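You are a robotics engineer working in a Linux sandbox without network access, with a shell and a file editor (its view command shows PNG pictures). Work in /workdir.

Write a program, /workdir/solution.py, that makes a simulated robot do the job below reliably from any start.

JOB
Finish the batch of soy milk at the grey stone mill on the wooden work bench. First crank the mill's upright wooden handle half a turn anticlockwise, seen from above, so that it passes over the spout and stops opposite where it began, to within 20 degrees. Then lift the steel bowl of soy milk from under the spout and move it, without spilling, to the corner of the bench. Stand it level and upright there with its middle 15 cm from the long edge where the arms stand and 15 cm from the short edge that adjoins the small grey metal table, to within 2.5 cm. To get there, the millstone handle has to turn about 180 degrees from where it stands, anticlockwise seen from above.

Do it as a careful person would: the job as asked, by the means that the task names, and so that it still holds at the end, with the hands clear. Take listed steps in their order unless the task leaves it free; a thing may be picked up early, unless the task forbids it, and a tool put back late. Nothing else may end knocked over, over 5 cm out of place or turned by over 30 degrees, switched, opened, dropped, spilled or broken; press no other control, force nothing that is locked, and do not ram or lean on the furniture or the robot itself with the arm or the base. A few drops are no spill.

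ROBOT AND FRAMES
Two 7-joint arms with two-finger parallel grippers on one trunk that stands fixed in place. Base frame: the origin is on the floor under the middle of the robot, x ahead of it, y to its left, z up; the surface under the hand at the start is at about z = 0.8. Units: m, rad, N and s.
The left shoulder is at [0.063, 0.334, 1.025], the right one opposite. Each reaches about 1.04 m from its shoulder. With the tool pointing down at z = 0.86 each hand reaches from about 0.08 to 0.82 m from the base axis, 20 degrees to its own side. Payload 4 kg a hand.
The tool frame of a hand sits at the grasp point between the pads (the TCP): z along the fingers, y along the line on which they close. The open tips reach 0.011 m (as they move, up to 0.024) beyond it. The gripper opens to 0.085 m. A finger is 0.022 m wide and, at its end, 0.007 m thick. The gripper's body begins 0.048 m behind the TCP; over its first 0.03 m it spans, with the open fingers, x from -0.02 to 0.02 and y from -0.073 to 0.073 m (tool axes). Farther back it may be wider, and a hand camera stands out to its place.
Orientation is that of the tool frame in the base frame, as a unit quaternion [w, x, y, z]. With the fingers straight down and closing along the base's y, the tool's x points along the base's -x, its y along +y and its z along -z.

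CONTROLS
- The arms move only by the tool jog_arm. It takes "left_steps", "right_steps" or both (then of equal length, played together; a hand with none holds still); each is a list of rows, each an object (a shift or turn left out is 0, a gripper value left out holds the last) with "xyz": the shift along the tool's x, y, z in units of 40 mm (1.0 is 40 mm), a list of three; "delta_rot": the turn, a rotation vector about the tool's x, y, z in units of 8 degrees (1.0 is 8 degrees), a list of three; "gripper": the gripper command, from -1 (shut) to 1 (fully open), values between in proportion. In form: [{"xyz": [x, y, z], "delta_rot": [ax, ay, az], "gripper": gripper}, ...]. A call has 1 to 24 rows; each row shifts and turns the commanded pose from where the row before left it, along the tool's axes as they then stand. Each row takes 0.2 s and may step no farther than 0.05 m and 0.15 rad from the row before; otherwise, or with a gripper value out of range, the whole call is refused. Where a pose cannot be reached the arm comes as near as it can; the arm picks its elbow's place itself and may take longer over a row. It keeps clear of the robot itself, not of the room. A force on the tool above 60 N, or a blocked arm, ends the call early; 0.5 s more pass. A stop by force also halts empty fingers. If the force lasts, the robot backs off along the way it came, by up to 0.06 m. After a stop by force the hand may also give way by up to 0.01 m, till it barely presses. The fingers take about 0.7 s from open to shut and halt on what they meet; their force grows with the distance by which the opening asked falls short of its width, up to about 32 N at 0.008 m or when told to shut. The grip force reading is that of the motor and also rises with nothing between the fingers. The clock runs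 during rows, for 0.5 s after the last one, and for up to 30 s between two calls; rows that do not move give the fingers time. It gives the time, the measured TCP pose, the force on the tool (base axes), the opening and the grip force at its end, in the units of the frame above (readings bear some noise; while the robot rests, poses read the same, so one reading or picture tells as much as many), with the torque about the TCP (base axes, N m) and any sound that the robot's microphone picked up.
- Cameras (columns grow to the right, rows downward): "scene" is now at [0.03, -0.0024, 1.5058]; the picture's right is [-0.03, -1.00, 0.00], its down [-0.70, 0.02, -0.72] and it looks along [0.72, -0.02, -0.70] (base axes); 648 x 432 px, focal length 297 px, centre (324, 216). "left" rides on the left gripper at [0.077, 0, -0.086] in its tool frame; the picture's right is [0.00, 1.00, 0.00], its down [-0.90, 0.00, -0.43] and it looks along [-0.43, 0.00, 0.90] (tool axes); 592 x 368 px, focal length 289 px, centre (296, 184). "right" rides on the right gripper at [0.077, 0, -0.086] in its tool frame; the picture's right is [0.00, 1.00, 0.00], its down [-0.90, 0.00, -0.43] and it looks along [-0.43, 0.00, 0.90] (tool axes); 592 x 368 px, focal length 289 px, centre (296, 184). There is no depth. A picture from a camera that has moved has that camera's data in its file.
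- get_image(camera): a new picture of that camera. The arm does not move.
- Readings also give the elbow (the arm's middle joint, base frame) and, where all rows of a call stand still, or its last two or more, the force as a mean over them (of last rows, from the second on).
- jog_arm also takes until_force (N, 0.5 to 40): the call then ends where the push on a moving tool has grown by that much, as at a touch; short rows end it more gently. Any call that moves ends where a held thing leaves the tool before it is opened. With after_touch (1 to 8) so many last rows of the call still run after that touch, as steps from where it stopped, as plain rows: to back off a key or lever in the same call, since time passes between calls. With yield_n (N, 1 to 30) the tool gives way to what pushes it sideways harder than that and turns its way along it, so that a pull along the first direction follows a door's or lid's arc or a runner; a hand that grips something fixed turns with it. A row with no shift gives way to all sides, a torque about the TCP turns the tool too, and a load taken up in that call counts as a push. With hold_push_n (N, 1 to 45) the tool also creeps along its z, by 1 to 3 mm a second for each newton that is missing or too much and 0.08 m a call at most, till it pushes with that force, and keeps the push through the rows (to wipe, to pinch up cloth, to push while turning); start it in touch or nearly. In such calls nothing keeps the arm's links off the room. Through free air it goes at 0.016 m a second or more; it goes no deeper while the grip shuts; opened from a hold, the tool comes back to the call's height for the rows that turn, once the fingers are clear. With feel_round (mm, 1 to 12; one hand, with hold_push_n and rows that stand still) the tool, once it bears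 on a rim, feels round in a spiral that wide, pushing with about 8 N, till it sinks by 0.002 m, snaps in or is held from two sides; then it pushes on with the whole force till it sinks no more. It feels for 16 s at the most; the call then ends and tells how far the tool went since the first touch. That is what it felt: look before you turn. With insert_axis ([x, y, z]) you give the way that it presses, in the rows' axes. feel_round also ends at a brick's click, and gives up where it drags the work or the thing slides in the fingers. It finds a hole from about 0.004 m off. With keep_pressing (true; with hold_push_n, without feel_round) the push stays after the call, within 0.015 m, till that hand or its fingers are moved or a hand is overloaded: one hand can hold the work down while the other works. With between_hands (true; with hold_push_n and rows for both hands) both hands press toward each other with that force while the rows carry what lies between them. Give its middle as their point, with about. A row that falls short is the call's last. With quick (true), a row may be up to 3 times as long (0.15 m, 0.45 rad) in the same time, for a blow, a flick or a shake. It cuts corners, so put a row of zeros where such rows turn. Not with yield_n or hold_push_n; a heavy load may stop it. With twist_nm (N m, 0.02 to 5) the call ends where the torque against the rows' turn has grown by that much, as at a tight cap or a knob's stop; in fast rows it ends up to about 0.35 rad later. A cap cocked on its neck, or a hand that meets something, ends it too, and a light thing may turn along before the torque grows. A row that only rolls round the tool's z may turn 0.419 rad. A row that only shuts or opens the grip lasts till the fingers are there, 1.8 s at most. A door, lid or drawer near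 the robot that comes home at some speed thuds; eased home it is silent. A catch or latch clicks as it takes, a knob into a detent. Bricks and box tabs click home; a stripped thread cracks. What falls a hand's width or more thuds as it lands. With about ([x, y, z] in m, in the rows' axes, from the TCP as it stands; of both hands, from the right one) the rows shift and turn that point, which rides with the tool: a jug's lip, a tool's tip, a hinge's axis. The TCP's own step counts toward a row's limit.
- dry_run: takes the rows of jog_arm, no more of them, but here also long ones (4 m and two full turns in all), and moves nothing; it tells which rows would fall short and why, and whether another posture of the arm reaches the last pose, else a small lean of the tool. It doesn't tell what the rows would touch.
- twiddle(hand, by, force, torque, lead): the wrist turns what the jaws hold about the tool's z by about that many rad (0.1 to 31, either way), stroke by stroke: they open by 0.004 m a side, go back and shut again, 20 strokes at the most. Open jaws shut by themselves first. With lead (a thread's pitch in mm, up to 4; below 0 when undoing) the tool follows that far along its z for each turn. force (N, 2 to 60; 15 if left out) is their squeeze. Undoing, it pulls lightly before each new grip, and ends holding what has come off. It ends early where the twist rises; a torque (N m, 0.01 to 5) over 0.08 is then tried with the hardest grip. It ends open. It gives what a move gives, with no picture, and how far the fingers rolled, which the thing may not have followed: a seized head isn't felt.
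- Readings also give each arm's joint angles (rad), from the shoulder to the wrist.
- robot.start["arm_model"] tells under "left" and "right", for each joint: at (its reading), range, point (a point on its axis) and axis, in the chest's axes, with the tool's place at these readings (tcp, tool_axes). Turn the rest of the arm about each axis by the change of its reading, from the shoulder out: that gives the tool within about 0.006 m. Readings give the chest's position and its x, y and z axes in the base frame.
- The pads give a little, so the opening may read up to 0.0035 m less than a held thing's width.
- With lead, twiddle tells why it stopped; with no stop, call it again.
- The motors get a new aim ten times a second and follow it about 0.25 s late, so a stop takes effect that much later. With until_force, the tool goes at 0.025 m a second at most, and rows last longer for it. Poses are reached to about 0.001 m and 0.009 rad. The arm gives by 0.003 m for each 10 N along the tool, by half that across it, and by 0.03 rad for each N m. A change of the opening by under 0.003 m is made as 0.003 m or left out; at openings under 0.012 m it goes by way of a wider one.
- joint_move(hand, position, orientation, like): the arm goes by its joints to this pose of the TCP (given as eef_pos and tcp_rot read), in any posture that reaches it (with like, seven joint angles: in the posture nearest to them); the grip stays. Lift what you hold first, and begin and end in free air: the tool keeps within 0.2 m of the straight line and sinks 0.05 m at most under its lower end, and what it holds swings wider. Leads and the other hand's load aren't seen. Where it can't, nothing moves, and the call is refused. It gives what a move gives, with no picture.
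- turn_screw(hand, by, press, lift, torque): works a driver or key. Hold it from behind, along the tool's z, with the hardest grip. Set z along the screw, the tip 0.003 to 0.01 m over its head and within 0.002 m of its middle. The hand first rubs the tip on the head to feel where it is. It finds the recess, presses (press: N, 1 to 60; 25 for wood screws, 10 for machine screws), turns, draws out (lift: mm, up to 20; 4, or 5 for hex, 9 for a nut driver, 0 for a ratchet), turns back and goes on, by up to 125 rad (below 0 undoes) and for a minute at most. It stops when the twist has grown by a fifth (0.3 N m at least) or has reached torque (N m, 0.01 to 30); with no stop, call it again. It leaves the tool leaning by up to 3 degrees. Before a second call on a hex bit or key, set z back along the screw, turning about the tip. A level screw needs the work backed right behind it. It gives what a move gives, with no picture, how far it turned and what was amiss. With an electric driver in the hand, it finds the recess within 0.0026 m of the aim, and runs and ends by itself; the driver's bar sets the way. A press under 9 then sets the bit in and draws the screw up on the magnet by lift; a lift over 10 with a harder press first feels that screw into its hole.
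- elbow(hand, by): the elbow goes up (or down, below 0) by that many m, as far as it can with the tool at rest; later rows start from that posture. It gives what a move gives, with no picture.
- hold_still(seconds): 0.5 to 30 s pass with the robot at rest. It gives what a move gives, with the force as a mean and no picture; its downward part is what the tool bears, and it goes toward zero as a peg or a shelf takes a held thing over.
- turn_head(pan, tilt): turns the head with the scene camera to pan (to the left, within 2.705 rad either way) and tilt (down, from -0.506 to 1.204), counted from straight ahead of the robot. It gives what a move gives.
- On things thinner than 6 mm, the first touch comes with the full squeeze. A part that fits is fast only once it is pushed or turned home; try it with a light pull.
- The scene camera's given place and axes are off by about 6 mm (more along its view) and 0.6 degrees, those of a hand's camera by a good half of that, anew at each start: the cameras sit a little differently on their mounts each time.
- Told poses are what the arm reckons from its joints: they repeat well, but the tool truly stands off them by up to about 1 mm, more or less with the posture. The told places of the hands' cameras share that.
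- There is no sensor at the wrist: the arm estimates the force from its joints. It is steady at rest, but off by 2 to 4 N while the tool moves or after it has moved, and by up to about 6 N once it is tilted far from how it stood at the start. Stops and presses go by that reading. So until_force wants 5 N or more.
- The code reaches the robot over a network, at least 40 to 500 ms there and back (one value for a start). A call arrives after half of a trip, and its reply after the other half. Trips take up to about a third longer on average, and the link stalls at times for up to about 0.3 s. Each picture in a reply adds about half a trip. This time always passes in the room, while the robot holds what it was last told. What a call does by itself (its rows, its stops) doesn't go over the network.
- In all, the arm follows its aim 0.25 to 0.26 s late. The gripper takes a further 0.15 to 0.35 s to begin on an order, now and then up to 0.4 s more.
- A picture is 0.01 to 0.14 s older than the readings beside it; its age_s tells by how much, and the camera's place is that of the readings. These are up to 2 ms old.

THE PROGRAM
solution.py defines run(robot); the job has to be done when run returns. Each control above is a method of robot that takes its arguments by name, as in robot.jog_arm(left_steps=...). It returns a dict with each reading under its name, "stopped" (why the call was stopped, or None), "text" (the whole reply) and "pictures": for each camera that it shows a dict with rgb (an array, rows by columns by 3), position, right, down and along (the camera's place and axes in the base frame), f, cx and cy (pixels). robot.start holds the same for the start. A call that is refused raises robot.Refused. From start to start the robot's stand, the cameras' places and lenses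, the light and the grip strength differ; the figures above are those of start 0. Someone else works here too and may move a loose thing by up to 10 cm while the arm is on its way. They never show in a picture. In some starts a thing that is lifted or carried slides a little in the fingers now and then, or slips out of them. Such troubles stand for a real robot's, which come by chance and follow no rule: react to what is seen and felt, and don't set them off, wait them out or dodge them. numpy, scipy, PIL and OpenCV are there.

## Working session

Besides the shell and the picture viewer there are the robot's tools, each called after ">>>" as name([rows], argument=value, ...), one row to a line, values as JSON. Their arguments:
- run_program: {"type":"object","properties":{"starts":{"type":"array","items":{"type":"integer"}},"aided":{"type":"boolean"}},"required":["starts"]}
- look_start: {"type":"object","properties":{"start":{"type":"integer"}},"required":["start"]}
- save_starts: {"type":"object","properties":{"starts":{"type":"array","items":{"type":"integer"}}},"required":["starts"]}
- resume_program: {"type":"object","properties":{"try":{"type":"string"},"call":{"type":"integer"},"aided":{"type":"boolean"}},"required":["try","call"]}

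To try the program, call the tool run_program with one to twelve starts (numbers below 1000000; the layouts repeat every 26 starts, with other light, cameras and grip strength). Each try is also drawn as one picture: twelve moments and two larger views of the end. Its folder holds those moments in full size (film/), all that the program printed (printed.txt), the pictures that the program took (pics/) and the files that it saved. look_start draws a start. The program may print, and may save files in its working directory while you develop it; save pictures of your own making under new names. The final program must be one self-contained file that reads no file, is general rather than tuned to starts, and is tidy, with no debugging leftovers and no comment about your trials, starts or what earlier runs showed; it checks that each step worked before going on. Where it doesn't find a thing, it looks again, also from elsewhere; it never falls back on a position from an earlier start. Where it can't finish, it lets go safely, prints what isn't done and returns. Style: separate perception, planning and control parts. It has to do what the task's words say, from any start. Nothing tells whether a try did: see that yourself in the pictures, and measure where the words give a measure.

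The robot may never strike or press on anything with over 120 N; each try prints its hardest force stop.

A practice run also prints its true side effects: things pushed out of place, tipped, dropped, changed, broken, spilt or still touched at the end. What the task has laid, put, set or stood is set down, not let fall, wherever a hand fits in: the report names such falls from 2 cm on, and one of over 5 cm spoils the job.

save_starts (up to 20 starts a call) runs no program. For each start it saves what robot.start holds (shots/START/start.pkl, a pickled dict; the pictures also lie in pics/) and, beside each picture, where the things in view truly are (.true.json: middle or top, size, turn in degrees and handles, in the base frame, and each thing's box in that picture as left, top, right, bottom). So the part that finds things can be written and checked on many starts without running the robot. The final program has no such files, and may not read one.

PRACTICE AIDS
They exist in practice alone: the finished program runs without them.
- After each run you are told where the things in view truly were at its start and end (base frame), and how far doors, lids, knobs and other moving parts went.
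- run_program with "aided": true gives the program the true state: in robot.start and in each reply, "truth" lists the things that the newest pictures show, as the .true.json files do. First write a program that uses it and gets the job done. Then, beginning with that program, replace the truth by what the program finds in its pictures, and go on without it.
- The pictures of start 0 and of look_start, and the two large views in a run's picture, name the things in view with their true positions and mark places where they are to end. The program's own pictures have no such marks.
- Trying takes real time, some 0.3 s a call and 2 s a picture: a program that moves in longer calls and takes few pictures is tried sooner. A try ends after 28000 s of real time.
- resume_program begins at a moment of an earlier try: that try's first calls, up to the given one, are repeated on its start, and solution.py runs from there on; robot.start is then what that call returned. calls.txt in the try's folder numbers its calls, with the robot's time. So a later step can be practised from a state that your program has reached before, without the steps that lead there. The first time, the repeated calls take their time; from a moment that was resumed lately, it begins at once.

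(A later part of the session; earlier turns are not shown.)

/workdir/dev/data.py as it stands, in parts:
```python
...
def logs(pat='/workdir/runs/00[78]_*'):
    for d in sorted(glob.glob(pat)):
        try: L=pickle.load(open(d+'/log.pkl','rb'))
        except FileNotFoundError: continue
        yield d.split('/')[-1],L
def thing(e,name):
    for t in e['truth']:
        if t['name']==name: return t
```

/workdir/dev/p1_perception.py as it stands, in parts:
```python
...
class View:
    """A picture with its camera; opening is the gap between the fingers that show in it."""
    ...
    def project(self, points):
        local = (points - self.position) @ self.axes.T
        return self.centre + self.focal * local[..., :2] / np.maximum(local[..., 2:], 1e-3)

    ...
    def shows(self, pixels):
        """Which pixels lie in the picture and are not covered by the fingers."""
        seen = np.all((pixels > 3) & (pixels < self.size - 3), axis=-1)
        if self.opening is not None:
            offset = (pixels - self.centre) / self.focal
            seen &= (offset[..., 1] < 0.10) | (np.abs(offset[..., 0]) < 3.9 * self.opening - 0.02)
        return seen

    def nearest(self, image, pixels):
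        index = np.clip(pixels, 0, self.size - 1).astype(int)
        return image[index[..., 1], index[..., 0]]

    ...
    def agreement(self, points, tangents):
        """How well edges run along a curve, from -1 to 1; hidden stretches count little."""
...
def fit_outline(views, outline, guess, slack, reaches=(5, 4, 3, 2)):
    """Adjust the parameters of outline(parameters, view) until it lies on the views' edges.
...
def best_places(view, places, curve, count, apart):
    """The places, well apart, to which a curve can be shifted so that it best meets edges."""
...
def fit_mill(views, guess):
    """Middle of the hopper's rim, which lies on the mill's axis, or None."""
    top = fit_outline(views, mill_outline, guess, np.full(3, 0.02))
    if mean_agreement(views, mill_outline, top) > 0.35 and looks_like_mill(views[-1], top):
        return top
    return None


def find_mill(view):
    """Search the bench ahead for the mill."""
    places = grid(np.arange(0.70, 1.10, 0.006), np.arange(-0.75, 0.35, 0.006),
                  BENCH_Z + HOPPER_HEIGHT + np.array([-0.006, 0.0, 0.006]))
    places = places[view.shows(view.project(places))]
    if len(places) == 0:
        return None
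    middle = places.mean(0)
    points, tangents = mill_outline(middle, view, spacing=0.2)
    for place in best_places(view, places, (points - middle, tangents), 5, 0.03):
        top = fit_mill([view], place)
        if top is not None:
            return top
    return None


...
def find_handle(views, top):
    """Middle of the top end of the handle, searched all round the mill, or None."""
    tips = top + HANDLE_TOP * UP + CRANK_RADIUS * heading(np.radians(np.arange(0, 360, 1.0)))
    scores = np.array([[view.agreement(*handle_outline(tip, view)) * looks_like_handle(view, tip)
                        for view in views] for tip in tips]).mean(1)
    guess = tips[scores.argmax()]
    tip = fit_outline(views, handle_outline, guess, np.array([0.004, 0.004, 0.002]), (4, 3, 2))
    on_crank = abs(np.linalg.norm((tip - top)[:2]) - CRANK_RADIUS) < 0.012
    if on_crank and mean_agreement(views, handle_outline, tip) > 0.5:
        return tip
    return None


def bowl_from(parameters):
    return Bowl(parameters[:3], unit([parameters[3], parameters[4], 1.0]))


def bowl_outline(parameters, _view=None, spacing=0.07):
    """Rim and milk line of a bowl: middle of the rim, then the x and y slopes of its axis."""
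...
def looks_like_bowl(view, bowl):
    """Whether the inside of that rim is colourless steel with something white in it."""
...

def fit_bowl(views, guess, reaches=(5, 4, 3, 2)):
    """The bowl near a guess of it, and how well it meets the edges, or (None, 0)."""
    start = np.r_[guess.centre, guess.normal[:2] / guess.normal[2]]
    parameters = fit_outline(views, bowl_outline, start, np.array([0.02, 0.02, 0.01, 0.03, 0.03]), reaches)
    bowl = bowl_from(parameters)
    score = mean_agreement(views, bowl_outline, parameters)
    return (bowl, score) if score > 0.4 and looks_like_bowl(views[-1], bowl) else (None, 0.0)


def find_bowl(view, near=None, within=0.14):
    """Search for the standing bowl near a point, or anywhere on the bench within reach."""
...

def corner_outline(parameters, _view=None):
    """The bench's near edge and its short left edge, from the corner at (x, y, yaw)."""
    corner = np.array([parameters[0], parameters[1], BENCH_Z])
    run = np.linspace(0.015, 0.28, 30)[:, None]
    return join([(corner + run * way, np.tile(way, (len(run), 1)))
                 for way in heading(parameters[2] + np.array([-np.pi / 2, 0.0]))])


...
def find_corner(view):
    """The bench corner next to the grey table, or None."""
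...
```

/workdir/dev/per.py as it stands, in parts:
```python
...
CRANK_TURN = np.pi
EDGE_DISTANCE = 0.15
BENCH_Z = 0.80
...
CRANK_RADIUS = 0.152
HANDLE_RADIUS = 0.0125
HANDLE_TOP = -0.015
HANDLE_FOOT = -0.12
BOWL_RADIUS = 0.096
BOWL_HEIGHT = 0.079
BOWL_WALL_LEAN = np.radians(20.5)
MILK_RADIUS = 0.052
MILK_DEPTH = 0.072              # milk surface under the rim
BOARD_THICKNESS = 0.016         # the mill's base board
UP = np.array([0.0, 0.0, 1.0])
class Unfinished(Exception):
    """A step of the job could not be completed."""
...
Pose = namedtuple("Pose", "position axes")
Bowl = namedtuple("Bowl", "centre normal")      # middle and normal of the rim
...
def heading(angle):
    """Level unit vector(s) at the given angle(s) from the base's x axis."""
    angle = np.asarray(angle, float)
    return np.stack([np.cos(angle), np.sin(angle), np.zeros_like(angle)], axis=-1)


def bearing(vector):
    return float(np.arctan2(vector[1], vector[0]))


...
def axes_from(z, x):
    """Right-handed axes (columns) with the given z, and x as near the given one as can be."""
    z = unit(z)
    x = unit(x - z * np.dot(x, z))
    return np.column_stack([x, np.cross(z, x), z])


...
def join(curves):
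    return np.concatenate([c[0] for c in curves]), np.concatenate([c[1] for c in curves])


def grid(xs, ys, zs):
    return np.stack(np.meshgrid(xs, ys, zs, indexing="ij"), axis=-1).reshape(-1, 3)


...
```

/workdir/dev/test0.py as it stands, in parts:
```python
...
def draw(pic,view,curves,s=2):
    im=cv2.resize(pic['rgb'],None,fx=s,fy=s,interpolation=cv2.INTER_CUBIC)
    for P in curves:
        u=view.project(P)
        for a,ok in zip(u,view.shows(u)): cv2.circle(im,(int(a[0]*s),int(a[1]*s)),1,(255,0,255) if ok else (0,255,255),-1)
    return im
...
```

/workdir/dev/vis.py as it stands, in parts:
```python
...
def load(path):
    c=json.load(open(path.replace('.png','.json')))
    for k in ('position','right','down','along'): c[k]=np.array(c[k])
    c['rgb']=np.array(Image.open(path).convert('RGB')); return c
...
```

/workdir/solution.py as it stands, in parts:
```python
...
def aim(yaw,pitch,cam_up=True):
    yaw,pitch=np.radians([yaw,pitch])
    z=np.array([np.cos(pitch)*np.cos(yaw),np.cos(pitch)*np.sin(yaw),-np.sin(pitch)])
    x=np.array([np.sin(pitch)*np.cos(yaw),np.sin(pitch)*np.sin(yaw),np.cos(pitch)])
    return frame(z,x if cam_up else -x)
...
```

```bash
cd /workdir/dev; python3 - <<'EOF'
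s=open('p0_head.py').read()
a=s.index("HOPPER_HEIGHT"); b=s.index("CRANK_RADIUS")
s=s[:a]+'''HOPPER_HEIGHT = 0.383           # hopper rim over the bench top
MILL_CIRCLES = (                # radius, height, half of the arc that faces a viewer
    (0.0769, 0.0, np.pi),       # hopper rim
    (0.1122, -0.1019, 2.3),     # top of the runner stone
    (0.1135, -0.1795, 1.1),     # joint between the stones
    (0.1497, -0.1942, 1.7),     # basin rim, inside
    (0.1620, -0.2036, 1.3),     # basin rim, outside
)
'''+s[b:]
s=s.replace("HANDLE_TOP = -0.015","HANDLE_TOP = -0.012").replace("BOWL_RADIUS = 0.096","BOWL_RADIUS = 0.0968").replace("MILK_RADIUS = 0.052","MILK_RADIUS = 0.0515").replace("MILK_DEPTH = 0.072 ","MILK_DEPTH = 0.0704")
open('p0_head.py','w').write(s)
EOF
cat p0_head.py p1_perception.py > per.py; python3 test1.py | cut -c1-170; cat > test2.py <<'EOF'
from per import *; from data import *; import time,sys,json
np.set_printoptions(precision=0,suppress=True,linewidth=200)
W=dict(start=0.085,bowlA=0.085,bowlB=0.047,bowlC=0.047,released=0.038,end=0.085,endhead=None,head=None)
for name,L in logs('/workdir/runs/008*'):
    out=[];tt=0
    for e in L:
        if e['tag'] not in W or e['tag']=='head': continue
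        b=thing(e,'steel noodle bowl'); c=np.r_[b['centre'][:2],b['centre'][2]+0.039]
        v=View(e['pic'],W[e['tag']]); t=time.time()
        r=find_bowl(v,None if e['tag'] in('start','bowlA','endhead') else c+[0.03,-0.04,0]); tt=max(tt,time.time()-t)
        out.append(e['tag'][-4:]+(' None' if r is None else '%s %.0f° %.2f'%((r.centre-c)*1000,np.degrees(np.arccos(r.normal[2])),v.agreement(*bowl_outline(np.r_[r.centre,r.normal[:2]/r.normal[2]])))))
    print(name[4:],' '.join(out),'%.1f'%tt)
for s in range(26):
    S=pickle.load(open(f'/workdir/shots/{s}/start.pkl','rb')); piv=[t for t in json.load(open(f'/workdir/shots/{s}/pics/000_scene.true.json'))['things'] if t['name']=='millstone handle'][0]['pivot']
    out=[]
    for cam in ('right','left','scene'):
        v=View(S['pictures'][cam],None if cam=='scene' else 0.085); t=time.time(); c=find_corner(v); t=time.time()-t
        out.append(cam[0]+(' None' if c is None else '%s %.1f°'%((c.point[:2]-[0.255,piv[1]+0.21])*1000,np.degrees(c.yaw))))
    print(s,*out,end=' | ' if s%2==0 else '\n')
print(t)
EOF
python3 test2.py
```

```text
008_start10 [ 3.2  1.7 -4.3] [ 2.2  1.2 -3.5] 0.80 0.69 | h [ 9.8  1.8 -0.3] [3.6 0.4 1.5] [2.4 1.8 1. ] 0.85 0.82 t 0.6 0.3
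008_start11 [2.1 1.7 0.8] [2.1 1.9 0.8] 0.82 0.68 | h [1.4 1.4 6. ] [4.7 1.4 4.2] [1.7 3.2 4.6] 0.82 0.83 t 0.4 0.3
008_start12 [ 6.4  1.4 -8.3] [ 6.   1.7 -8.4] 0.76 0.59 | h [ 4.6  0.8 -2.6] [ 9.7  0.9 -4.6] [ 3.5  3.5 -3.5] 0.81 0.78 t 0.5 0.3
008_start13 [-0.8  0.2 -3.4] [-0.7  0.3 -2.5] 0.76 0.63 | h [ 1.8 -0.7  3.2] [ 5.2 -0.9  2. ] [-0.3 -0.5  4.4] 0.86 0.76 t 0.5 0.3
008_start4 [-3.8 -1.  -0.4] [-3.7 -0.9 -0.4] 0.78 0.68 | h [ 1.5 -0.3  3.4] [ 0.2 -0.1  3.7] [-2.1 -2.4  5. ] 0.89 0.79 t 0.4 0.3
008_start5 [ 3.5  0.2 -9.7] [ 3.2  0.4 -9.9] 0.81 0.68 | h [ 2.7  0.1 -5.2] [ 5.   0.1 -6.2] [ 1.7  1.5 -5.7] 0.84 0.84 t 0.5 0.3
008_start6 [-6.3 -3.5  1.8] [-6.  -3.5  1.9] 0.79 0.73 | h [-3.4 -2.4  5.8] [-6.3 -2.8  7.1] [-2.  -4.1  6.6] 0.86 0.80 t 0.4 0.3
008_start7 [ 3.3 -0.6  0.9] [ 2.3 -0.5  1.9] 0.78 0.64 | h [11.8  0.   4.8] [ 7.1 -0.6  5.1] [ 0.8 -0.6  5. ] 0.87 0.76 t 0.5 0.3
008_start8 [ 2.7  0.1 -9.7] [ 2.5  0.2 -9.6] 0.83 0.67 | h [ 0.5 -0.2 -4.6] [ 4.  -0.7 -5.8] [ 1.7  1.4 -4.9] 0.83 0.81 t 0.4 0.3
008_start9 [-1.1  2.2  1.6] [-0.9  2.3  1.1] 0.77 0.65 | h [-1.7  1.4  7. ] [-0.4  0.4  6.6] [1.9 0.5 5.4] 0.84 0.80 t 0.4 0.3
start10 tart[-6. -4.  2.] 0° 0.73 owlA[-3. -3. -1.] 0° 0.80 owlB[-1.  0. -6.] 1° 0.86 owlC[-0. -1. -5.] 0° 0.82 ased[-1.  0. -4.] 1° 0.85 end[-0. -3. -4.] 1° 0.87 head[-7. -3.  2.] 0° 0.91 0.6
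start11 tart[-8. -2. -3.] 0° 0.77 owlA[-6. -3. -2.] 0° 0.80 owlB[-5.  1. -5.] 1° 0.86 owlC[-5.  1. -4.] 1° 0.83 ased[-4.  2. -5.] 1° 0.85 end[-4. -2. -4.] 0° 0.86 head[10. -2. -9.] 0° 0.89 0.6
start12 tart[ 3. -2. -5.] 1° 0.75 owlA[ 3. -3. -4.] 0° 0.79 owlB[ 5. -1. -8.] 1° 0.84 owlC[ 5. -2. -8.] 1° 0.81 ased[ 5. -1. -7.] 1° 0.65 end[ 5. -3. -9.] 1° 0.81 head[-10.   1.  -0.] 1° 0.86 0.6
start13 tart[-11.  -2.   3.] 0° 0.75 owlA[-8. -3.  2.] 0° 0.78 owlB[-4.  0. -1.] 1° 0.85 owlC[-5. -0. -1.] 1° 0.77 ased[-5.  0. -1.] 1° 0.84 end[-6. -2. -2.] 0° 0.84 head[-0.  5.  4.] 0° 0.93 0.6
start4 tart[-5.  4.  4.] 0° 0.76 owlA[-5.  2.  6.] 0° 0.81 owlB[-4.  1.  3.] 1° 0.85 owlC[-5.  1.  4.] 1° 0.81 ased[-5.  1.  4.] 1° 0.85 end[-4.  1.  2.] 0° 0.85 head[ 6. -0.  5.] 1° 0.92 0.6
start5 tart[ 5. -1. -4.] 0° 0.77 owlA[ 4. -1. -3.] 0° 0.79 owlB[ 6. -1. -5.] 1° 0.88 owlC[ 5. -1. -5.] 1° 0.83 ased[ 7. -1. -5.] 1° 0.85 end[ 7. -2. -5.] 0° 0.87 head[ 1. -4.  8.] 0° 0.92 0.5
start6 tart[-6.  3.  4.] 1° 0.77 owlA[-8.  3.  6.] 0° 0.79 owlB[-6.  3.  5.] 1° 0.85 owlC[-7.  3.  5.] 1° 0.80 ased[-6.  3.  5.] 1° 0.86 end[-6.  2.  5.] 0° 0.82 head[-6. 13. -2.] 1° 0.90 0.6
start7 tart[-5.  2. -1.] 1° 0.77 owlA[-6.  1.  2.] 0° 0.78 owlB[-2.  4. -2.] 1° 0.85 owlC[-3.  4. -1.] 1° 0.77 ased[-1.  3. -1.] 1° 0.85 end[-3.  2. -2.] 0° 0.83 head[ 7. -3.  6.] 0° 0.93 0.6
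start8 tart[ 4.  1. -1.] 1° 0.75 owlA[ 4.  0. -2.] 0° 0.79 owlB[ 6.  0. -5.] 1° 0.86 owlC[ 6. -0. -4.] 0° 0.81 ased[ 6.  0. -4.] 1° 0.86 end[ 7. -0. -5.] 0° 0.86 head[ 1.  3. -6.] 0° 0.89 0.6
start9 tart[-6. -2.  3.] 1° 0.77 owlA[-6. -2.  3.] 1° 0.79 owlB[-4.  1. -1.] 1° 0.86 owlC[-5.  2.  0.] 1° 0.82 ased[-3.  1. -0.] 1° 0.85 end[-4. -2. -0.] 1° 0.87 head[ 8.  6. -5.] 1° 0.90 0.6
0 r[-2. -2.] -0.1° l[-6. -0.] -0.2° s[-6.  8.] -0.2° | 1 r[-5. -4.] -0.1° l[-3. -1.] -0.4° s[-8. 17.] 0.1°
2 r[-7.  1.] -0.1° l[-3.  2.] 0.1° s[-3.  2.] 0.4° | 3 r[-5.  6.] 0.1° l[-2. -0.] 0.2° s[-6. -5.] 0.4°
4 r[-8.  4.] 0.1° l[-9. -0.] 0.1° s[ 4. -2.] 0.2° | 5 r[ 2. -4.] 0.1° l[-2. -0.] -0.4° s[-0. -5.] -0.3°
6 r[-11.   2.] -0.0° l[-7. -2.] -0.1° s[-22.  12.] -0.3° | 7 r[-7.  2.] -0.3° l[ 0. -4.] 0.1° s[ 5. -5.] 0.2°
8 r[ 1. -3.] 0.2° l[ -2. -11.] 0.3° s[-7.  3.] 0.3° | 9 r[-7. -2.] -0.3° l[-4. -3.] 0.2° s[2. 4.] 0.4°
10 r[-5. -4.] -0.2° l[-5. -2.] -0.1° s[-11.  -4.] 0.3° | 11 r[-10.  -4.] -0.1° l[-1. -1.] -0.2° s[ 3. -3.] 0.1°
12 r[ 2. -1.] -0.4° l[-8. -0.] 0.2° s[-15.  -0.] 0.2° | 13 r[-9. -0.] -0.6° l[-9. -0.] -0.0° s[-2.  4.] -0.1°
14 r[-4.  0.] -0.1° l[-10.  -5.] 0.1° s[1. 6.] 0.8° | 15 r[-3. -2.] -0.1° l[-3. -1.] 0.2° s[-3. -3.] 0.1°
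16 r[-8.  5.] -0.2° l[-9. -2.] 0.0° s[-9. -2.] -0.1° | 17 r[-6.  4.] 0.3° l[-0. -0.] -0.2° s[ 6. -4.] -0.1°
18 r[-11.   6.] 0.2° l[1. 5.] -0.1° s[ 3. -7.] 0.3° | 19 r[-6. -2.] 0.3° l[-1. -1.] -0.1° s[-3.  4.] 0.1°
20 r[-7. -6.] -0.1° l[-1. -3.] 0.1° s[ 3. -0.] -0.7° | 21 r[-8. -1.] 0.1° l[-7.  1.] -0.3° s[-6.  1.] -0.8°
22 r[-4. -1.] 0.0° l[-8. -1.] 0.1° s[ -7. -10.] -0.1° | 23 r[-8. -0.] 0.4° l[-8. -4.] 0.3° s[-0.  8.] -0.3°
24 r[-9.  1.] 0.1° l[-5. -3.] 0.1° s[-18.  11.] 0.2° | 25 r[-6. -8.] 0.3° l[-7. -3.] 0.2° s[-3. -6.] -0.5°
0.6209228038787842
```

```bash
cd /workdir/dev; python3 - <<'EOF'
s=open('p1_perception.py').read()
s=s.replace("""            offset = (pixels - self.centre) / self.focal
            seen &= (offset[..., 1] < 0.10) | (np.abs(offset[..., 0]) < 3.9 * self.opening - 0.02)
""","""            offset = (pixels - self.centre) / self.focal
            below_tips = offset[..., 1] - 0.10
            outside_pad = np.abs(offset[..., 0]) - (3.9 * self.opening - 0.02)
            seen &= (below_tips < 0) | (outside_pad < 0) | (outside_pad > 0.15 + 1.7 * below_tips)
""")
open('p1_perception.py','w').write(s)
EOF
cat p0_head.py p1_perception.py > per.py; cat > test3.py <<'EOF'
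from per import *; from data import *; from test0 import draw; from PIL import Image
np.set_printoptions(precision=0,suppress=True,linewidth=200)
ims=[]
for name,L in logs('/workdir/runs/008*'):
    out=[]
    for e in L:
        if e['tag']=='bowlC':
            b=find_bowl(View(e['pic'],0.047),np.r_[thing(e,'steel noodle bowl')['centre']]); base=b.centre-np.r_[thing(e,'steel noodle bowl')['centre']]-[0,0,0.039]
        if e['tag'] not in('at','grip','lift','carry','down'): continue
        if e['tag']=='at': p0=e['p']
        t=thing(e,'steel noodle bowl'); c=np.r_[t['centre'][:2],t['centre'][2]+0.039]
        v=View(e['pic'],0.047 if e['tag']=='at' else 0.003)
        g=b.centre+e['p']-p0
        x=fit_outline([v],bowl_outline,np.r_[g,0,0],np.array([0.02,0.02,0.01,0.03,0.03]),(24,16,10,6,4,3))
        b=bowl_from(x); p0=e['p']
        out.append(e['tag'][:2]+'%s %.0f/%d° %.2f'%((b.centre-c-base)*1000,np.degrees(np.arccos(b.normal[2])),t['tilt'],v.agreement(*bowl_outline(x))))
        if name.endswith('12') and e['tag']!='at': ims.append(draw(e['pic'],v,[bowl_outline(x)[0]],1))
    print(name[4:],' '.join(out))
Image.fromarray(np.vstack([np.hstack(ims[:3]),np.hstack(ims[3:6])])).save('/tmp/o.png')
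EOF
python3 test3.py
```

```text
start10 at[1. 2. 0.] 1/0° 0.56 gr[ 0. -0.  1.] 0/0° 0.45 li[0. 1. 1.] 1/0° 0.44 ca[ 0. -1.  3.] 1/0° 0.42 ca[-0.  2.  0.] 2/0° 0.40 ca[ 2. -1.  3.] 2/0° 0.46 do[-0.  1.  0.] 1/0° 0.46
start11 at[ 1. -0.  0.] 1/0° 0.54 gr[ 0. -1.  1.] 1/0° 0.48 li[-2. -0.  2.] 2/0° 0.33 ca[ 1. -6.  5.] 3/0° 0.37 ca[-1. -3.  3.] 5/0° 0.27 ca[ 1. -4.  4.] 2/0° 0.37 do[ 0. -4.  3.] 2/0° 0.33
start12 at[-0.  1.  1.] 1/0° 0.51 gr[-0.  1.  1.] 1/0° 0.47 li[-2. -1.  4.] 1/0° 0.37 ca[-1.  1. -1.] 2/2° 0.48 ca[-1. -1.  3.] 2/2° 0.47 ca[1. 3. 0.] 2/2° 0.54 do[ 1. -3.  3.] 0/1° 0.50
start13 at[ 1. -0.  0.] 0/0° 0.50 gr[-0.  1.  0.] 1/0° 0.43 li[ 1. -1.  1.] 1/0° 0.44 ca[ 1. -6.  4.] 3/0° 0.38 ca[ 1. -6.  4.] 2/1° 0.34 ca[-3.  1.  3.] 1/0° 0.36 do[-1.  1. -0.] 2/0° 0.43
start4 at[ 1. -0.  0.] 0/0° 0.48 gr[-1.  2.  0.] 3/0° 0.40 li[-2.  1.  0.] 3/1° 0.39 ca[-3.  1.  1.] 0/1° 0.34 ca[-4.  0.  2.] 1/0° 0.34 ca[-3.  1.  1.] 2/0° 0.33 do[-1.  1. -0.] 2/0° 0.43
start5 at[-0.  1.  1.] 1/0° 0.53 gr[-1. -0.  1.] 1/0° 0.45 li[-1.  1.  2.] 1/0° 0.41 ca[ 1. -4.  4.] 2/0° 0.45 ca[-0.  2.  1.] 4/0° 0.32 ca[-1.  2.  2.] 1/0° 0.37 do[-0.  1.  1.] 1/0° 0.46
start6 at[ 2.  0. -1.] 0/0° 0.43 gr[ 2. -2.  1.] 1/0° 0.39 li[ 0. -2.  2.] 1/0° 0.36 ca[-2.  2.  1.] 2/1° 0.32 ca[ 3. -2.  1.] 2/0° 0.31 ca[-4.  3.  1.] 3/0° 0.32 do[ 1. -2.  1.] 0/0° 0.40
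start7 at[ 2. -0. -0.] 0/0° 0.52 gr[-0. -1.  0.] 1/1° 0.42 li[ 2. -2.  1.] 1/1° 0.44 ca[-1. -1.  1.] 0/1° 0.36 ca[ 4. -1. -1.] 1/0° 0.40 ca[ 3. -1. -0.] 1/0° 0.39 do[-0.  1.  0.] 2/0° 0.38
start8 at[ 1. -0.  0.] 0/0° 0.55 gr[-0. -0.  1.] 1/0° 0.40 li[ 1. -2.  2.] 0/0° 0.40 ca[ 1. -1.  2.] 1/0° 0.40 ca[-1. -1.  3.] 1/0° 0.33 ca[ 1. -3.  3.] 2/0° 0.40 do[ 1.  4. -3.] 2/0° 0.38
start9 at[ 2. -0.  0.] 1/0° 0.51 gr[ 1. -3.  2.] 1/1° 0.46 li[ 1. -3.  2.] 1/1° 0.42 ca[ 2. -2.  0.] 1/0° 0.44 ca[ 3. -2.  1.] 0/1° 0.43 ca[-2.  1.  1.] 1/0° 0.46 do[-0.  0.  0.] 3/0° 0.43
```

View /tmp/o.png

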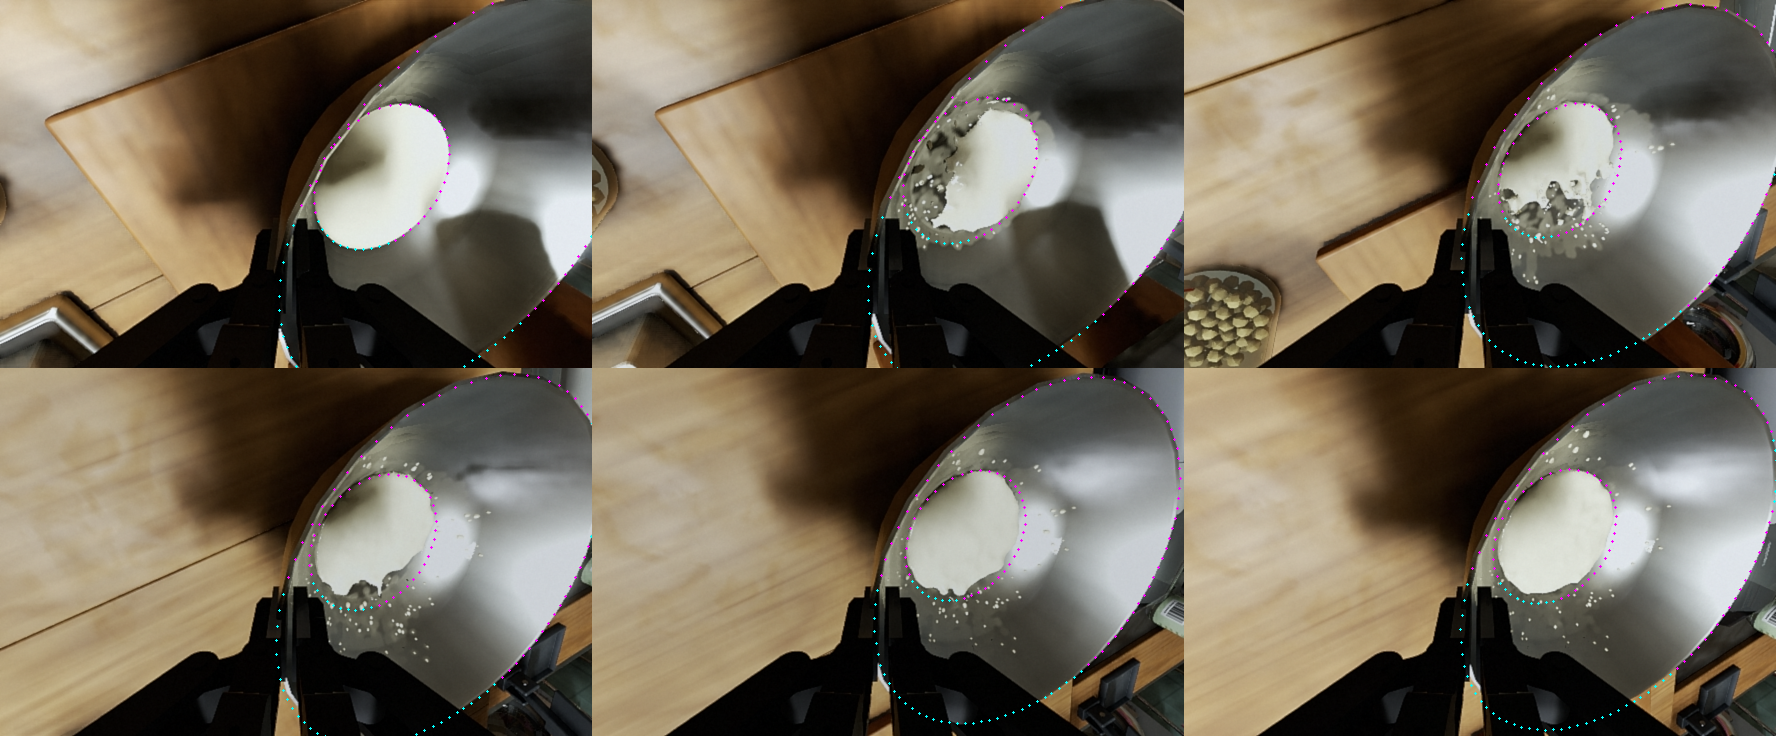

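```bash
cd /workdir/dev; python3 - <<'EOF'
s=open('p1_perception.py').read()
a=s.index("def fit_bowl"); b=s.index("def corner_outline")
s=s[:a]+'''def fit_bowl(view, guess, reaches):
    """The bowl near a guess of it, and how well it meets the edges."""
    start = np.r_[guess.centre, guess.normal[:2] / guess.normal[2]]
    parameters = fit_outline([view], bowl_outline, start, np.array([0.02, 0.02, 0.01, 0.03, 0.03]), reaches)
    bowl = bowl_from(parameters)
    return bowl, view.agreement(*bowl_outline(parameters)) * looks_like_bowl(view, bowl)


def find_bowl(view, near=None, within=0.14):
    """Search for the standing bowl near a point, or anywhere on the bench within reach."""
    step = float(np.clip(2.5 * (view.position[2] - BENCH_Z - BOWL_HEIGHT) / view.focal, 0.002, 0.005))
    low, high = ((0.25, -0.75), (0.90, 0.25)) if near is None else (near[:2] - within, near[:2] + within)
    places = grid(np.arange(low[0], high[0], step), np.arange(low[1], high[1], step),
                  BENCH_Z + BOWL_HEIGHT + BOARD_THICKNESS * np.array([0.0, 0.5, 1.0]))
    pixels = view.project(places)
    places = places[view.shows(pixels) & (np.abs(view.nearest(view.warmth, pixels)) < 0.25)]
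    if len(places) == 0:
        return None
    bowl, score = max((fit_bowl(view, Bowl(place, UP), (7, 5, 4, 3, 2)) for place in
                       best_places(view, places, bowl_outline(np.zeros(5), spacing=0.2), 4, 0.012)),
                      key=lambda fit: fit[1])
    return bowl if score > 0.42 else None


def track_bowl(view, expected, slide_way):
    """The bowl between the fingers, which may have slid from where it is expected, or None."""
    bowl, score = max((fit_bowl(view, Bowl(expected.centre + slid * slide_way, expected.normal),
                                (16, 10, 6, 4, 3)) for slid in (0.0, 0.01, 0.02)),
                      key=lambda fit: fit[1])
    return bowl if score > 0.22 else None


'''+s[b:]
open('p1_perception.py','w').write(s)
EOF
cat > p2_plan.py <<'EOF'
# ---------------------------------------------------------------- planning

OPEN = 0.085
HANDLE_OPENING = 0.064
HANDLE_GRIP_DROP = 0.033        # grip this far under the handle's top
RIM_OPENING = 0.046
RIM_GRIP_DEPTH = 0.022          # TCP this far down the wall
RIM_SIDE = np.radians(252)      # side of the bowl that the right hand reaches all the way
LIFT = 0.025                    # low: the spout is just above, and milk splashes if it falls

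# Joint angles to stay near: wrist bent up for the level hand, bent down for the hanging one.
LEVEL_POSTURE = [0.2, -0.2, 0.0, 2.1, -0.4, -0.5, 0.4]
HANGING_POSTURE = [-0.3, 0.1, -0.5, 1.4, 0.0, 1.7, 2.6]


def level_pose(position, yaw_degrees, pitch_degrees=2.0):
    """Hand about level, with its camera on top."""
    yaw, pitch = np.radians([yaw_degrees, pitch_degrees])
    return Pose(np.asarray(position, float),
                axes_from(np.cos(pitch) * heading(yaw) - np.sin(pitch) * UP, UP))


def hanging_pose(position):
    """Hand straight down, with its camera on the robot's side."""
    return Pose(np.asarray(position, float), axes_from(-UP, heading(np.pi)))


def shifted(pose, shift):
    return Pose(pose.position + shift, pose.axes)


def backed_off(pose, distance):
    return shifted(pose, -distance * pose.axes[:, 2])


def mill_search_poses():
    return [level_pose([0.56, -0.28, 1.24], 0), level_pose([0.54, -0.12, 1.28], 0, 8),
            level_pose([0.54, -0.45, 1.28], 0, 8)]


def mill_view_poses(top, attempt=0):
    """Two views of the mill from either side; each further attempt stands a bit higher."""
    rise = 0.025 * attempt
    return [level_pose(top + [-0.27, -0.10, 0.045 + rise], 10, 2 + 4 * attempt),
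            level_pose(top + [-0.26, 0.13, 0.025 + rise], -8, 2 + 4 * attempt)]


def bench_view_poses(x, y):
    """Views down on the bench round a point, the first from just in front of it."""
    return [hanging_pose([x + dx, y + dy, z]) for dx, dy, z in
            ((0.0, 0.0, 1.22), (0.0, 0.08, 1.18), (0.10, -0.08, 1.22), (0.0, -0.16, 1.26))]


def crank_pose(hub, angle):
    """The grip on the handle at that angle round the hub; the hand leans along a little."""
    return level_pose(hub + CRANK_RADIUS * heading(angle),
                      np.interp(angle, [np.pi / 2, 3 * np.pi / 2], [-5, 28]), 4)


def rim_pose(bowl, side):
    """The pinch on the bowl's wall, on the side with that bearing from its middle."""
    outward, along, normal = axes_from(bowl.normal, heading(side)).T
    down_wall = -np.sin(BOWL_WALL_LEAN) * outward - np.cos(BOWL_WALL_LEAN) * normal
    rim = bowl.centre + (BOWL_RADIUS - 0.003) * outward
    return Pose(rim + RIM_GRIP_DEPTH * down_wall, axes_from(down_wall, -along))


def goal_of(corner):
    """Where the middle of the rim is to end."""
    inward = heading(corner.yaw) + heading(corner.yaw - np.pi / 2)
    return corner.point + EDGE_DISTANCE * inward + BOWL_HEIGHT * UP


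def carry_stops(start, goal):
    """Places of the rim's middle at which to check the hold, from over start to over goal."""
    legs = max(1, int(np.ceil(np.linalg.norm((goal - start)[:2]) / 0.075)))
    shares = np.arange(legs + 1) / legs
    stops = start + shares[:, None] * (goal - start)
    stops[:, 2] = np.interp(shares, [0.5, 1.0], [start[2], goal[2]]) + LIFT
    return stops


def tilt_of(bowl):
    return float(np.arccos(np.clip(bowl.normal[2], -1, 1)))


def between(start, end, step, turn=0.12, eased=False):
    """Poses on the straight way from start to end, at most step (m) and turn (rad) apart."""
    twist = Rotation.from_matrix(start.axes.T @ end.axes).as_rotvec()
    size = max(np.linalg.norm(end.position - start.position) / step, np.linalg.norm(twist) / turn)
    count = max(1, int(np.ceil(size * (np.pi / 2 if eased else 1))))
    shares = np.arange(1, count + 1) / count
    if eased:
        shares = (1 - np.cos(np.pi * shares)) / 2
    return [Pose(start.position + share * (end.position - start.position),
                 start.axes @ Rotation.from_rotvec(share * twist).as_matrix()) for share in shares]


EOF
cat > p3_control.py <<'EOF'
# ----------------------------------------------------------------- control

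class Hand:
    """One arm with its gripper and camera. aim is the pose that it was last told to take."""

    def __init__(self, robot, side):
        self.robot = robot
        self.side = side
        self.reading = robot.start
        self.aim = self.pose

    def _read(self, name):
        return self.reading[f"{self.side}_{name}"]

    @property
    def pose(self):
        w, x, y, z = self._read("tcp_rot")
        return Pose(np.array(self._read("eef_pos"), float), Rotation.from_quat([x, y, z, w]).as_matrix())

    @property
    def width(self):
        return self._read("width")

    def look(self):
        return View(self.robot.get_image(camera=self.side)["pictures"][self.side], self.width)

    def _jog(self, rows, **options):
        self.reading = self.robot.jog_arm(**{f"{self.side}_steps": rows}, **options)
        return not self.reading["stopped"]

    def follow(self, poses, **options):
        """Go through the poses, one a row. False if the move was stopped on the way."""
        for first in range(0, len(poses), 24):
            rows = []
            for pose in poses[first:first + 24]:
                shift = self.aim.axes.T @ (pose.position - self.aim.position)
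                twist = Rotation.from_matrix(self.aim.axes.T @ pose.axes).as_rotvec()
                rows.append({"xyz": (shift / 0.04).tolist(), "delta_rot": (np.degrees(twist) / 8).tolist()})
                self.aim = pose
            if not self._jog(rows, **options):
                self.aim = self.pose
                return False
        return True

    def move(self, pose, step=0.035, eased=False, **options):
        """Go straight to a pose from a free stand. False if stopped or short of it."""
        self.aim = self.pose
        return (self.follow(between(self.aim, pose, step, eased=eased), **options)
                and np.linalg.norm(self.pose.position - pose.position) < 0.008)

    def swing(self, pose, posture):
        """Go to a pose by the joints, through free air. False if it is not reached."""
        x, y, z, w = Rotation.from_matrix(pose.axes).as_quat().tolist()
        try:
            self.reading = self.robot.joint_move(hand=self.side, position=pose.position.tolist(),
                                                 orientation=[w, x, y, z], like=posture)
        except self.robot.Refused:
            return self.move(pose)
        self.aim = self.pose
        return np.linalg.norm(self.aim.position - pose.position) < 0.008

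    def open_to(self, width):
        self._jog([{"gripper": 2 * width / OPEN - 1}])
        if abs(self.width - width) > 0.004 and width > 0:
            self.wait(0.5)

    def wait(self, seconds):
        self.reading = self.robot.hold_still(seconds=seconds)


EOF
cat > p4_job.py <<'EOF'
# --------------------------------------------------------------------- job

class Job:
    """The steps of the job, each checked before the next begins."""

    def __init__(self, robot):
        self.robot = robot
        self.hand = Hand(robot, "right")
        self.holding = None
        self.to_do = ["crank the mill half a turn", "stand the bowl on the bench corner"]

    def do(self):
        self.park_left_hand()
        top = self.locate_mill()
        self.crank_mill(top)
        self.to_do.pop(0)
        self.move_bowl(top)
        self.to_do.pop(0)

    def go(self, pose, **options):
        if not self.hand.move(pose, **options):
            raise Unfinished(f"the hand did not get to {np.round(pose.position, 3)}")

    def let_go(self):
        """Put down or release whatever is held, and draw the hand back."""
        if self.holding == "bowl":
            self.lower_to_touch()
        if self.holding:
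            self.hand.open_to(RIM_OPENING if self.holding == "bowl" else HANDLE_OPENING)
            self.holding = None
            self.hand.move(backed_off(self.hand.pose, 0.12), step=0.02, eased=True)

    def park_left_hand(self):
        left = Hand(self.robot, "left")
        if not left.move(hanging_pose([0.36, 0.36, max(left.pose.position[2], 1.24)])):
            raise Unfinished("the left hand did not get out of the way")

    def head_view(self, point):
        pan = bearing(point)
        tilt = float(np.clip(np.arctan2(1.5 - point[2], np.linalg.norm(point[:2])), 0.0, 1.15))
        self.robot.turn_head(pan=pan, tilt=tilt)
        return View(self.robot.get_image(camera="scene")["pictures"]["scene"])

    # The mill

    def locate_mill(self):
        for pose in mill_search_poses():
            if self.hand.swing(pose, LEVEL_POSTURE):
                top = find_mill(self.hand.look())
                if top is not None:
                    return top
        raise Unfinished("the mill was not found")

    def locate_handle(self, top):
        """The mill's top and the handle's tip, from two sides."""
        for attempt in range(3):
            self.hand.open_to(OPEN)
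            views = []
            for pose in mill_view_poses(top, attempt):
                self.go(pose)
                views.append(self.hand.look())
            better = fit_mill(views, top)
            if better is None:
                better = find_mill(views[0])
            if better is not None:
                top = better
                tip = find_handle(views, top)
                if tip is not None:
                    return top, tip, views
        raise Unfinished("the mill's handle was not found")

    def crank_mill(self, top):
        target = None
        for attempt in range(5):
            top, tip, views = self.locate_handle(top)
            angle = bearing(tip - top) % (2 * np.pi)
            if target is None:
                target = angle + CRANK_TURN
            if abs(target - angle) < np.radians(10 if attempt < 4 else 17):
                print(f"handle turned by {np.degrees(CRANK_TURN + angle - target):.0f} degrees")
                return
            if attempt < 4:
                self.turn_handle(top, tip, target, views[-1])
        raise Unfinished("the handle did not get to the opposite side")

    def turn_handle(self, top, tip, target, earlier_view):
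        """Grip the handle and lead it round to the target angle, or as far as it follows."""
        def hub_and_angle(tip):
            angle = bearing(tip - top) % (2 * np.pi)
            return tip - HANDLE_GRIP_DROP * UP - CRANK_RADIUS * heading(angle), angle

        self.hand.open_to(HANDLE_OPENING)
        ready = backed_off(crank_pose(*hub_and_angle(tip)), 0.10)
        self.go(backed_off(ready, 0.06))
        self.go(ready)
        tip = find_handle([earlier_view, self.hand.look()], top)
        if tip is None:
            return
        hub, angle = hub_and_angle(tip)
        self.go(backed_off(crank_pose(hub, angle), 0.06), step=0.02)
        self.holding = "handle"
        if self.hand.move(crank_pose(hub, angle), step=0.012, until_force=10):
            self.hand.open_to(0.0)
            legs = int(np.ceil(abs(target - angle) / np.radians(46)))
            for leg in np.array_split(np.linspace(angle, target, 12 * legs + 1)[1:], legs):
                gripped = abs(self.hand.width - 2 * HANDLE_RADIUS) < 0.008
                if not (gripped and self.hand.follow([crank_pose(hub, a) for a in leg])):
                    break
        self.let_go()

    # The bowl

    def survey_bench(self, x, y):
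        """The goal and the bowl, from above; each from the first view that shows it."""
        corner = bowl = None
        self.hand.open_to(OPEN)
        for pose in bench_view_poses(x, y):
            hanging = self.hand.pose.axes[2, 2] < -0.7
            if not (self.hand.move(pose) if hanging else self.hand.swing(pose, HANGING_POSTURE)):
                continue
            view = self.hand.look()
            corner = corner or find_corner(view)
            bowl = bowl or find_bowl(view)
            if corner and bowl:
                return goal_of(corner), bowl
        raise Unfinished(f"the {'bowl' if corner else 'bench corner'} was not found")

    def move_bowl(self, top):
        goal, bowl = self.survey_bench(0.33, top[1])
        for attempt in range(8):
            if self.pinch_bowl(bowl):
                self.carry_bowl(goal)
            self.let_go()
            self.go(shifted(self.hand.pose, (1.10 - self.hand.pose.position[2]) * UP))
            goal, bowl = self.survey_bench(goal[0] - 0.07, goal[1] - 0.03)
            miss = np.linalg.norm((bowl.centre - goal)[:2])
            if miss < (0.012 if attempt < 5 else 0.02) and tilt_of(bowl) < np.radians(4):
                print(f"bowl stands level, {1000 * miss:.0f} mm from its place")
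                return
        raise Unfinished("the bowl did not get to its place")

    def pinch_bowl(self, bowl):
        """Close in on the bowl, looking anew at each stop, and pinch its wall."""
        self.hand.open_to(RIM_OPENING)
        for distance in (0.13, 0.055):
            for _ in range(3):
                self.go(backed_off(rim_pose(bowl, RIM_SIDE), distance), step=0.03)
                expected, bowl = bowl, find_bowl(self.hand.look(), near=bowl.centre)
                if bowl is None:
                    return False
                if tilt_of(bowl) < np.radians(3):
                    bowl = Bowl(bowl.centre, UP)
                if np.linalg.norm(bowl.centre - expected.centre) < 0.012:
                    break
            else:
                return False
        grip = rim_pose(bowl, RIM_SIDE)
        arrived = self.hand.move(grip, step=0.01, until_force=8)
        seen = track_bowl(self.hand.look(), bowl, grip.axes[:, 2]) if arrived else None
        if seen and np.linalg.norm(seen.centre - bowl.centre) < 0.012:
            self.hand.open_to(0.0)
            seen = track_bowl(self.hand.look(), seen, grip.axes[:, 2])
            if seen and self.grips_wall():
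                self.holding = "bowl"
                self.bowl = seen
                return True
            self.hand.open_to(RIM_OPENING)
        self.hand.move(backed_off(self.hand.pose, 0.12), step=0.02)
        return False

    def grips_wall(self):
        return 0.0012 < self.hand.width < 0.009

    def carry_bowl(self, goal):
        """Lift the bowl and take it to over the goal; stop early if the hold is failing."""
        pose = self.hand.pose
        first = held = pose.axes.T @ (self.bowl.centre - pose.position)
        axes = rim_pose(Bowl(goal, UP), RIM_SIDE).axes
        for index, stop in enumerate(carry_stops(self.bowl.centre, goal)):
            moved = self.hand.move(Pose(stop - axes @ held, axes), step=0.013 if index else 0.006, eased=True)
            if not self.grips_wall():
                print("the bowl slipped out of the fingers")
                self.hand.open_to(RIM_OPENING)
                self.holding = None
                self.hand.move(backed_off(self.hand.pose, 0.12), step=0.02)
                return
            pose = self.hand.pose
            bowl = track_bowl(self.hand.look(), Bowl(pose.position + pose.axes @ held, UP), pose.axes[:, 2])
            if not moved or bowl is None:
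                return
            held = pose.axes.T @ (bowl.centre - pose.position)
            held[1] = first[1]
            if np.linalg.norm(held - first) > 0.024 or tilt_of(bowl) > np.radians(10):
                print("the bowl has slid in the fingers")
                return

    def lower_to_touch(self):
        """Lower the held bowl until it bears; a stop counts once a second try gets no deeper."""
        floor = BENCH_Z + BOWL_HEIGHT - RIM_GRIP_DEPTH - 0.015
        for _ in range(4):
            start = self.hand.pose
            if self.hand.move(shifted(start, (floor - start.position[2]) * UP), step=0.004, until_force=5):
                return
            if start.position[2] - self.hand.pose.position[2] < 0.003:
                return


def run(robot):
    job = Job(robot)
    try:
        job.do()
    except (Unfinished, robot.Refused) as trouble:
        try:
            job.let_go()
        except robot.Refused as refusal:
            print(f"could not draw back: {refusal}")
        print(f"stopped: {trouble}; not done: {', '.join(job.to_do)}")
EOF
cat > devwrap.py <<'EOF'


# ======== development wrapper (not part of the final program)
import pickle as _pk
_run = run
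class _Spy:
    def __init__(s, r): s._r=r; s.start=r.start; s.Refused=r.Refused; s.log=[]; s.f=open('log.txt','w'); s.last=r.start
    def __getattr__(s, name):
        fn=getattr(s._r,name)
        def call(**kw):
            import sys
            who=[]; fr=sys._getframe(1)
            while fr and len(who)<6:
                if fr.f_code.co_qualname.startswith('Job.'): who.append(fr.f_code.co_name)
                fr=fr.f_back
            who=[w for w in who if w not in ('go','do')][:1]
            rep=fn(**kw)
            T={t['name']:t for t in rep.get('truth',[])}; b=T.get('steel noodle bowl'); m=T.get('millstone handle')
            if 'right_eef_pos' in rep: s.last=rep
            r=s.last
            s.f.write(f"{len(s.log)+1} {name[:5]} {who} t={r['time']} p={r['right_eef_pos']} F={r['right_ft_force']} w={r['right_width']} q={r['right_joint angles']} bowl={b and (b['centre'],b['tilt'],b['yaw'])} h={m and m['now']} {'STOP '+rep['stopped'][:150] if rep.get('stopped') else ''} {[l for l in rep['text'].splitlines() if 'sound' in l or 'heard' in l or 'short' in l] or ''}\n"); s.f.flush()
            s.log.append(dict(name=name,who=who,kw=kw,truth=rep.get('truth',[]),text=rep['text'],pic=next(iter(rep['pictures'].values()),None),read={k:v for k,v in r.items() if k.startswith('right_')}))
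            return rep
        return call
def run(robot):
    s=_Spy(robot)
    try: _run(s)
    finally: _pk.dump(s.log,open('log.pkl','wb'))
EOF
cat > build.sh <<'EOF'
#!/bin/bash
cd /workdir/dev
cat p0_head.py p1_perception.py p2_plan.py p3_control.py p4_job.py > per.py
cat per.py "$@" > ../solution.py
python3 -c "import per"
EOF
chmod +x build.sh; ./build.sh devwrap.py; python3 - <<'EOF'
from per import *; from data import *
np.set_printoptions(precision=1,suppress=True,linewidth=200)
for name,L in logs('/workdir/runs/008*'):
    for e in L:
        if e['tag']=='end':
            v=View(e['pic'],0.085); c=find_corner(v); b=find_bowl(v); t=thing(e,'steel noodle bowl'); piv=thing(L[1],'millstone handle')['pivot']
            print(name, 'seen-true miss', (b.centre-goal_of(c))[:2]*1000-(np.array(t['centre'][:2])-[0.405,piv[1]+0.06])*1000)
EOF
```

```text
008_start10 seen-true miss [ 4.1 -1.4]
008_start11 seen-true miss [ 5.  -1.4]
008_start12 seen-true miss [ 4.1 -1.2]
008_start13 seen-true miss [ 4.  -2.6]
008_start4 seen-true miss [ 3.8 -5.6]
008_start5 seen-true miss [ 5.  -1.7]
008_start6 seen-true miss [ 3.9 -0.6]
008_start7 seen-true miss [ 4.4 -2.3]
008_start8 seen-true miss [5.  2.8]
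008_start9 seen-true miss [ 4.5 -1.9]
```

>>> run_program(starts=[12,14], aided=true)

```text
start 12: the program ran to its end; ended at 103 s after 56 calls; force stops 0; side effects: none; picture: runs/009_start12/film.png
truly, at the start (base frame, m): millstone handle middle [0.925, -0.205, 1.044], turned to 180.0 degrees (shut 0.0, open 360.0); steel noodle bowl middle [0.68, -0.21, 0.856], turned 90.0 degrees; hand vacuum power button middle [0.406, 0.1, 0.897], slid to -0.0 (shut 0.0, open 0.002); hand vacuum middle [0.486, 0.1, 0.821], turned -180.0 degrees
truly, at the end (base frame, m): millstone handle middle [0.924, -0.215, 1.044], turned to 353.5 degrees (shut 0.0, open 360.0); steel noodle bowl middle [0.4, -0.153, 0.84], turned 90.0 degrees; hand vacuum power button middle [0.406, 0.1, 0.897], slid to -0.0 (shut 0.0, open 0.002)
truly, parts that move: millstone handle turns from 0 (shut) to 360 (open) degrees: 180 at the start, 180 to 353.5 on the way, 353.5 at the end; hand vacuum power button slides from 0 (shut) to 2 (open) mm: -0 at the start, -0 to -0 on the way, -0 at the end; can crusher lever turns from 0 (shut) to 100 (open) degrees: -0 at the start, -0 to -0 on the way, -0 at the end; tofu press lever turns from 0 (shut) to 85 (open) degrees: -0 at the start, -0 to -0 on the way, -0 at the end
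handle turned by 175 degrees
bowl stands level, 4 mm from its place

start 14: the program ran to its end; ended at 104 s after 56 calls; force stops 0; side effects: none; picture: runs/009_start14/film.png
truly, at the start (base frame, m): millstone handle middle [0.925, -0.255, 1.044], turned to 180.0 degrees (shut 0.0, open 360.0); steel noodle bowl middle [0.68, -0.26, 0.856], turned 90.0 degrees; hand vacuum power button middle [0.406, 0.05, 0.897], slid to -0.0 (shut 0.0, open 0.002)
truly, at the end (base frame, m): millstone handle middle [0.924, -0.264, 1.044], turned to 351.8 degrees (shut 0.0, open 360.0); steel noodle bowl middle [0.401, -0.199, 0.84], turned 90.0 degrees; hand vacuum power button middle [0.406, 0.05, 0.897], slid to -0.0 (shut 0.0, open 0.002)
truly, parts that move: millstone handle turns from 0 (shut) to 360 (open) degrees: 180 at the start, 180 to 351.8 on the way, 351.8 at the end; hand vacuum power button slides from 0 (shut) to 2 (open) mm: -0 at the start, -0 to -0 on the way, -0 at the end; can crusher lever turns from 0 (shut) to 100 (open) degrees: -0 at the start, -0 to -0 on the way, -0 at the end
handle turned by 176 degrees
bowl stands level, 1 mm from its place
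```

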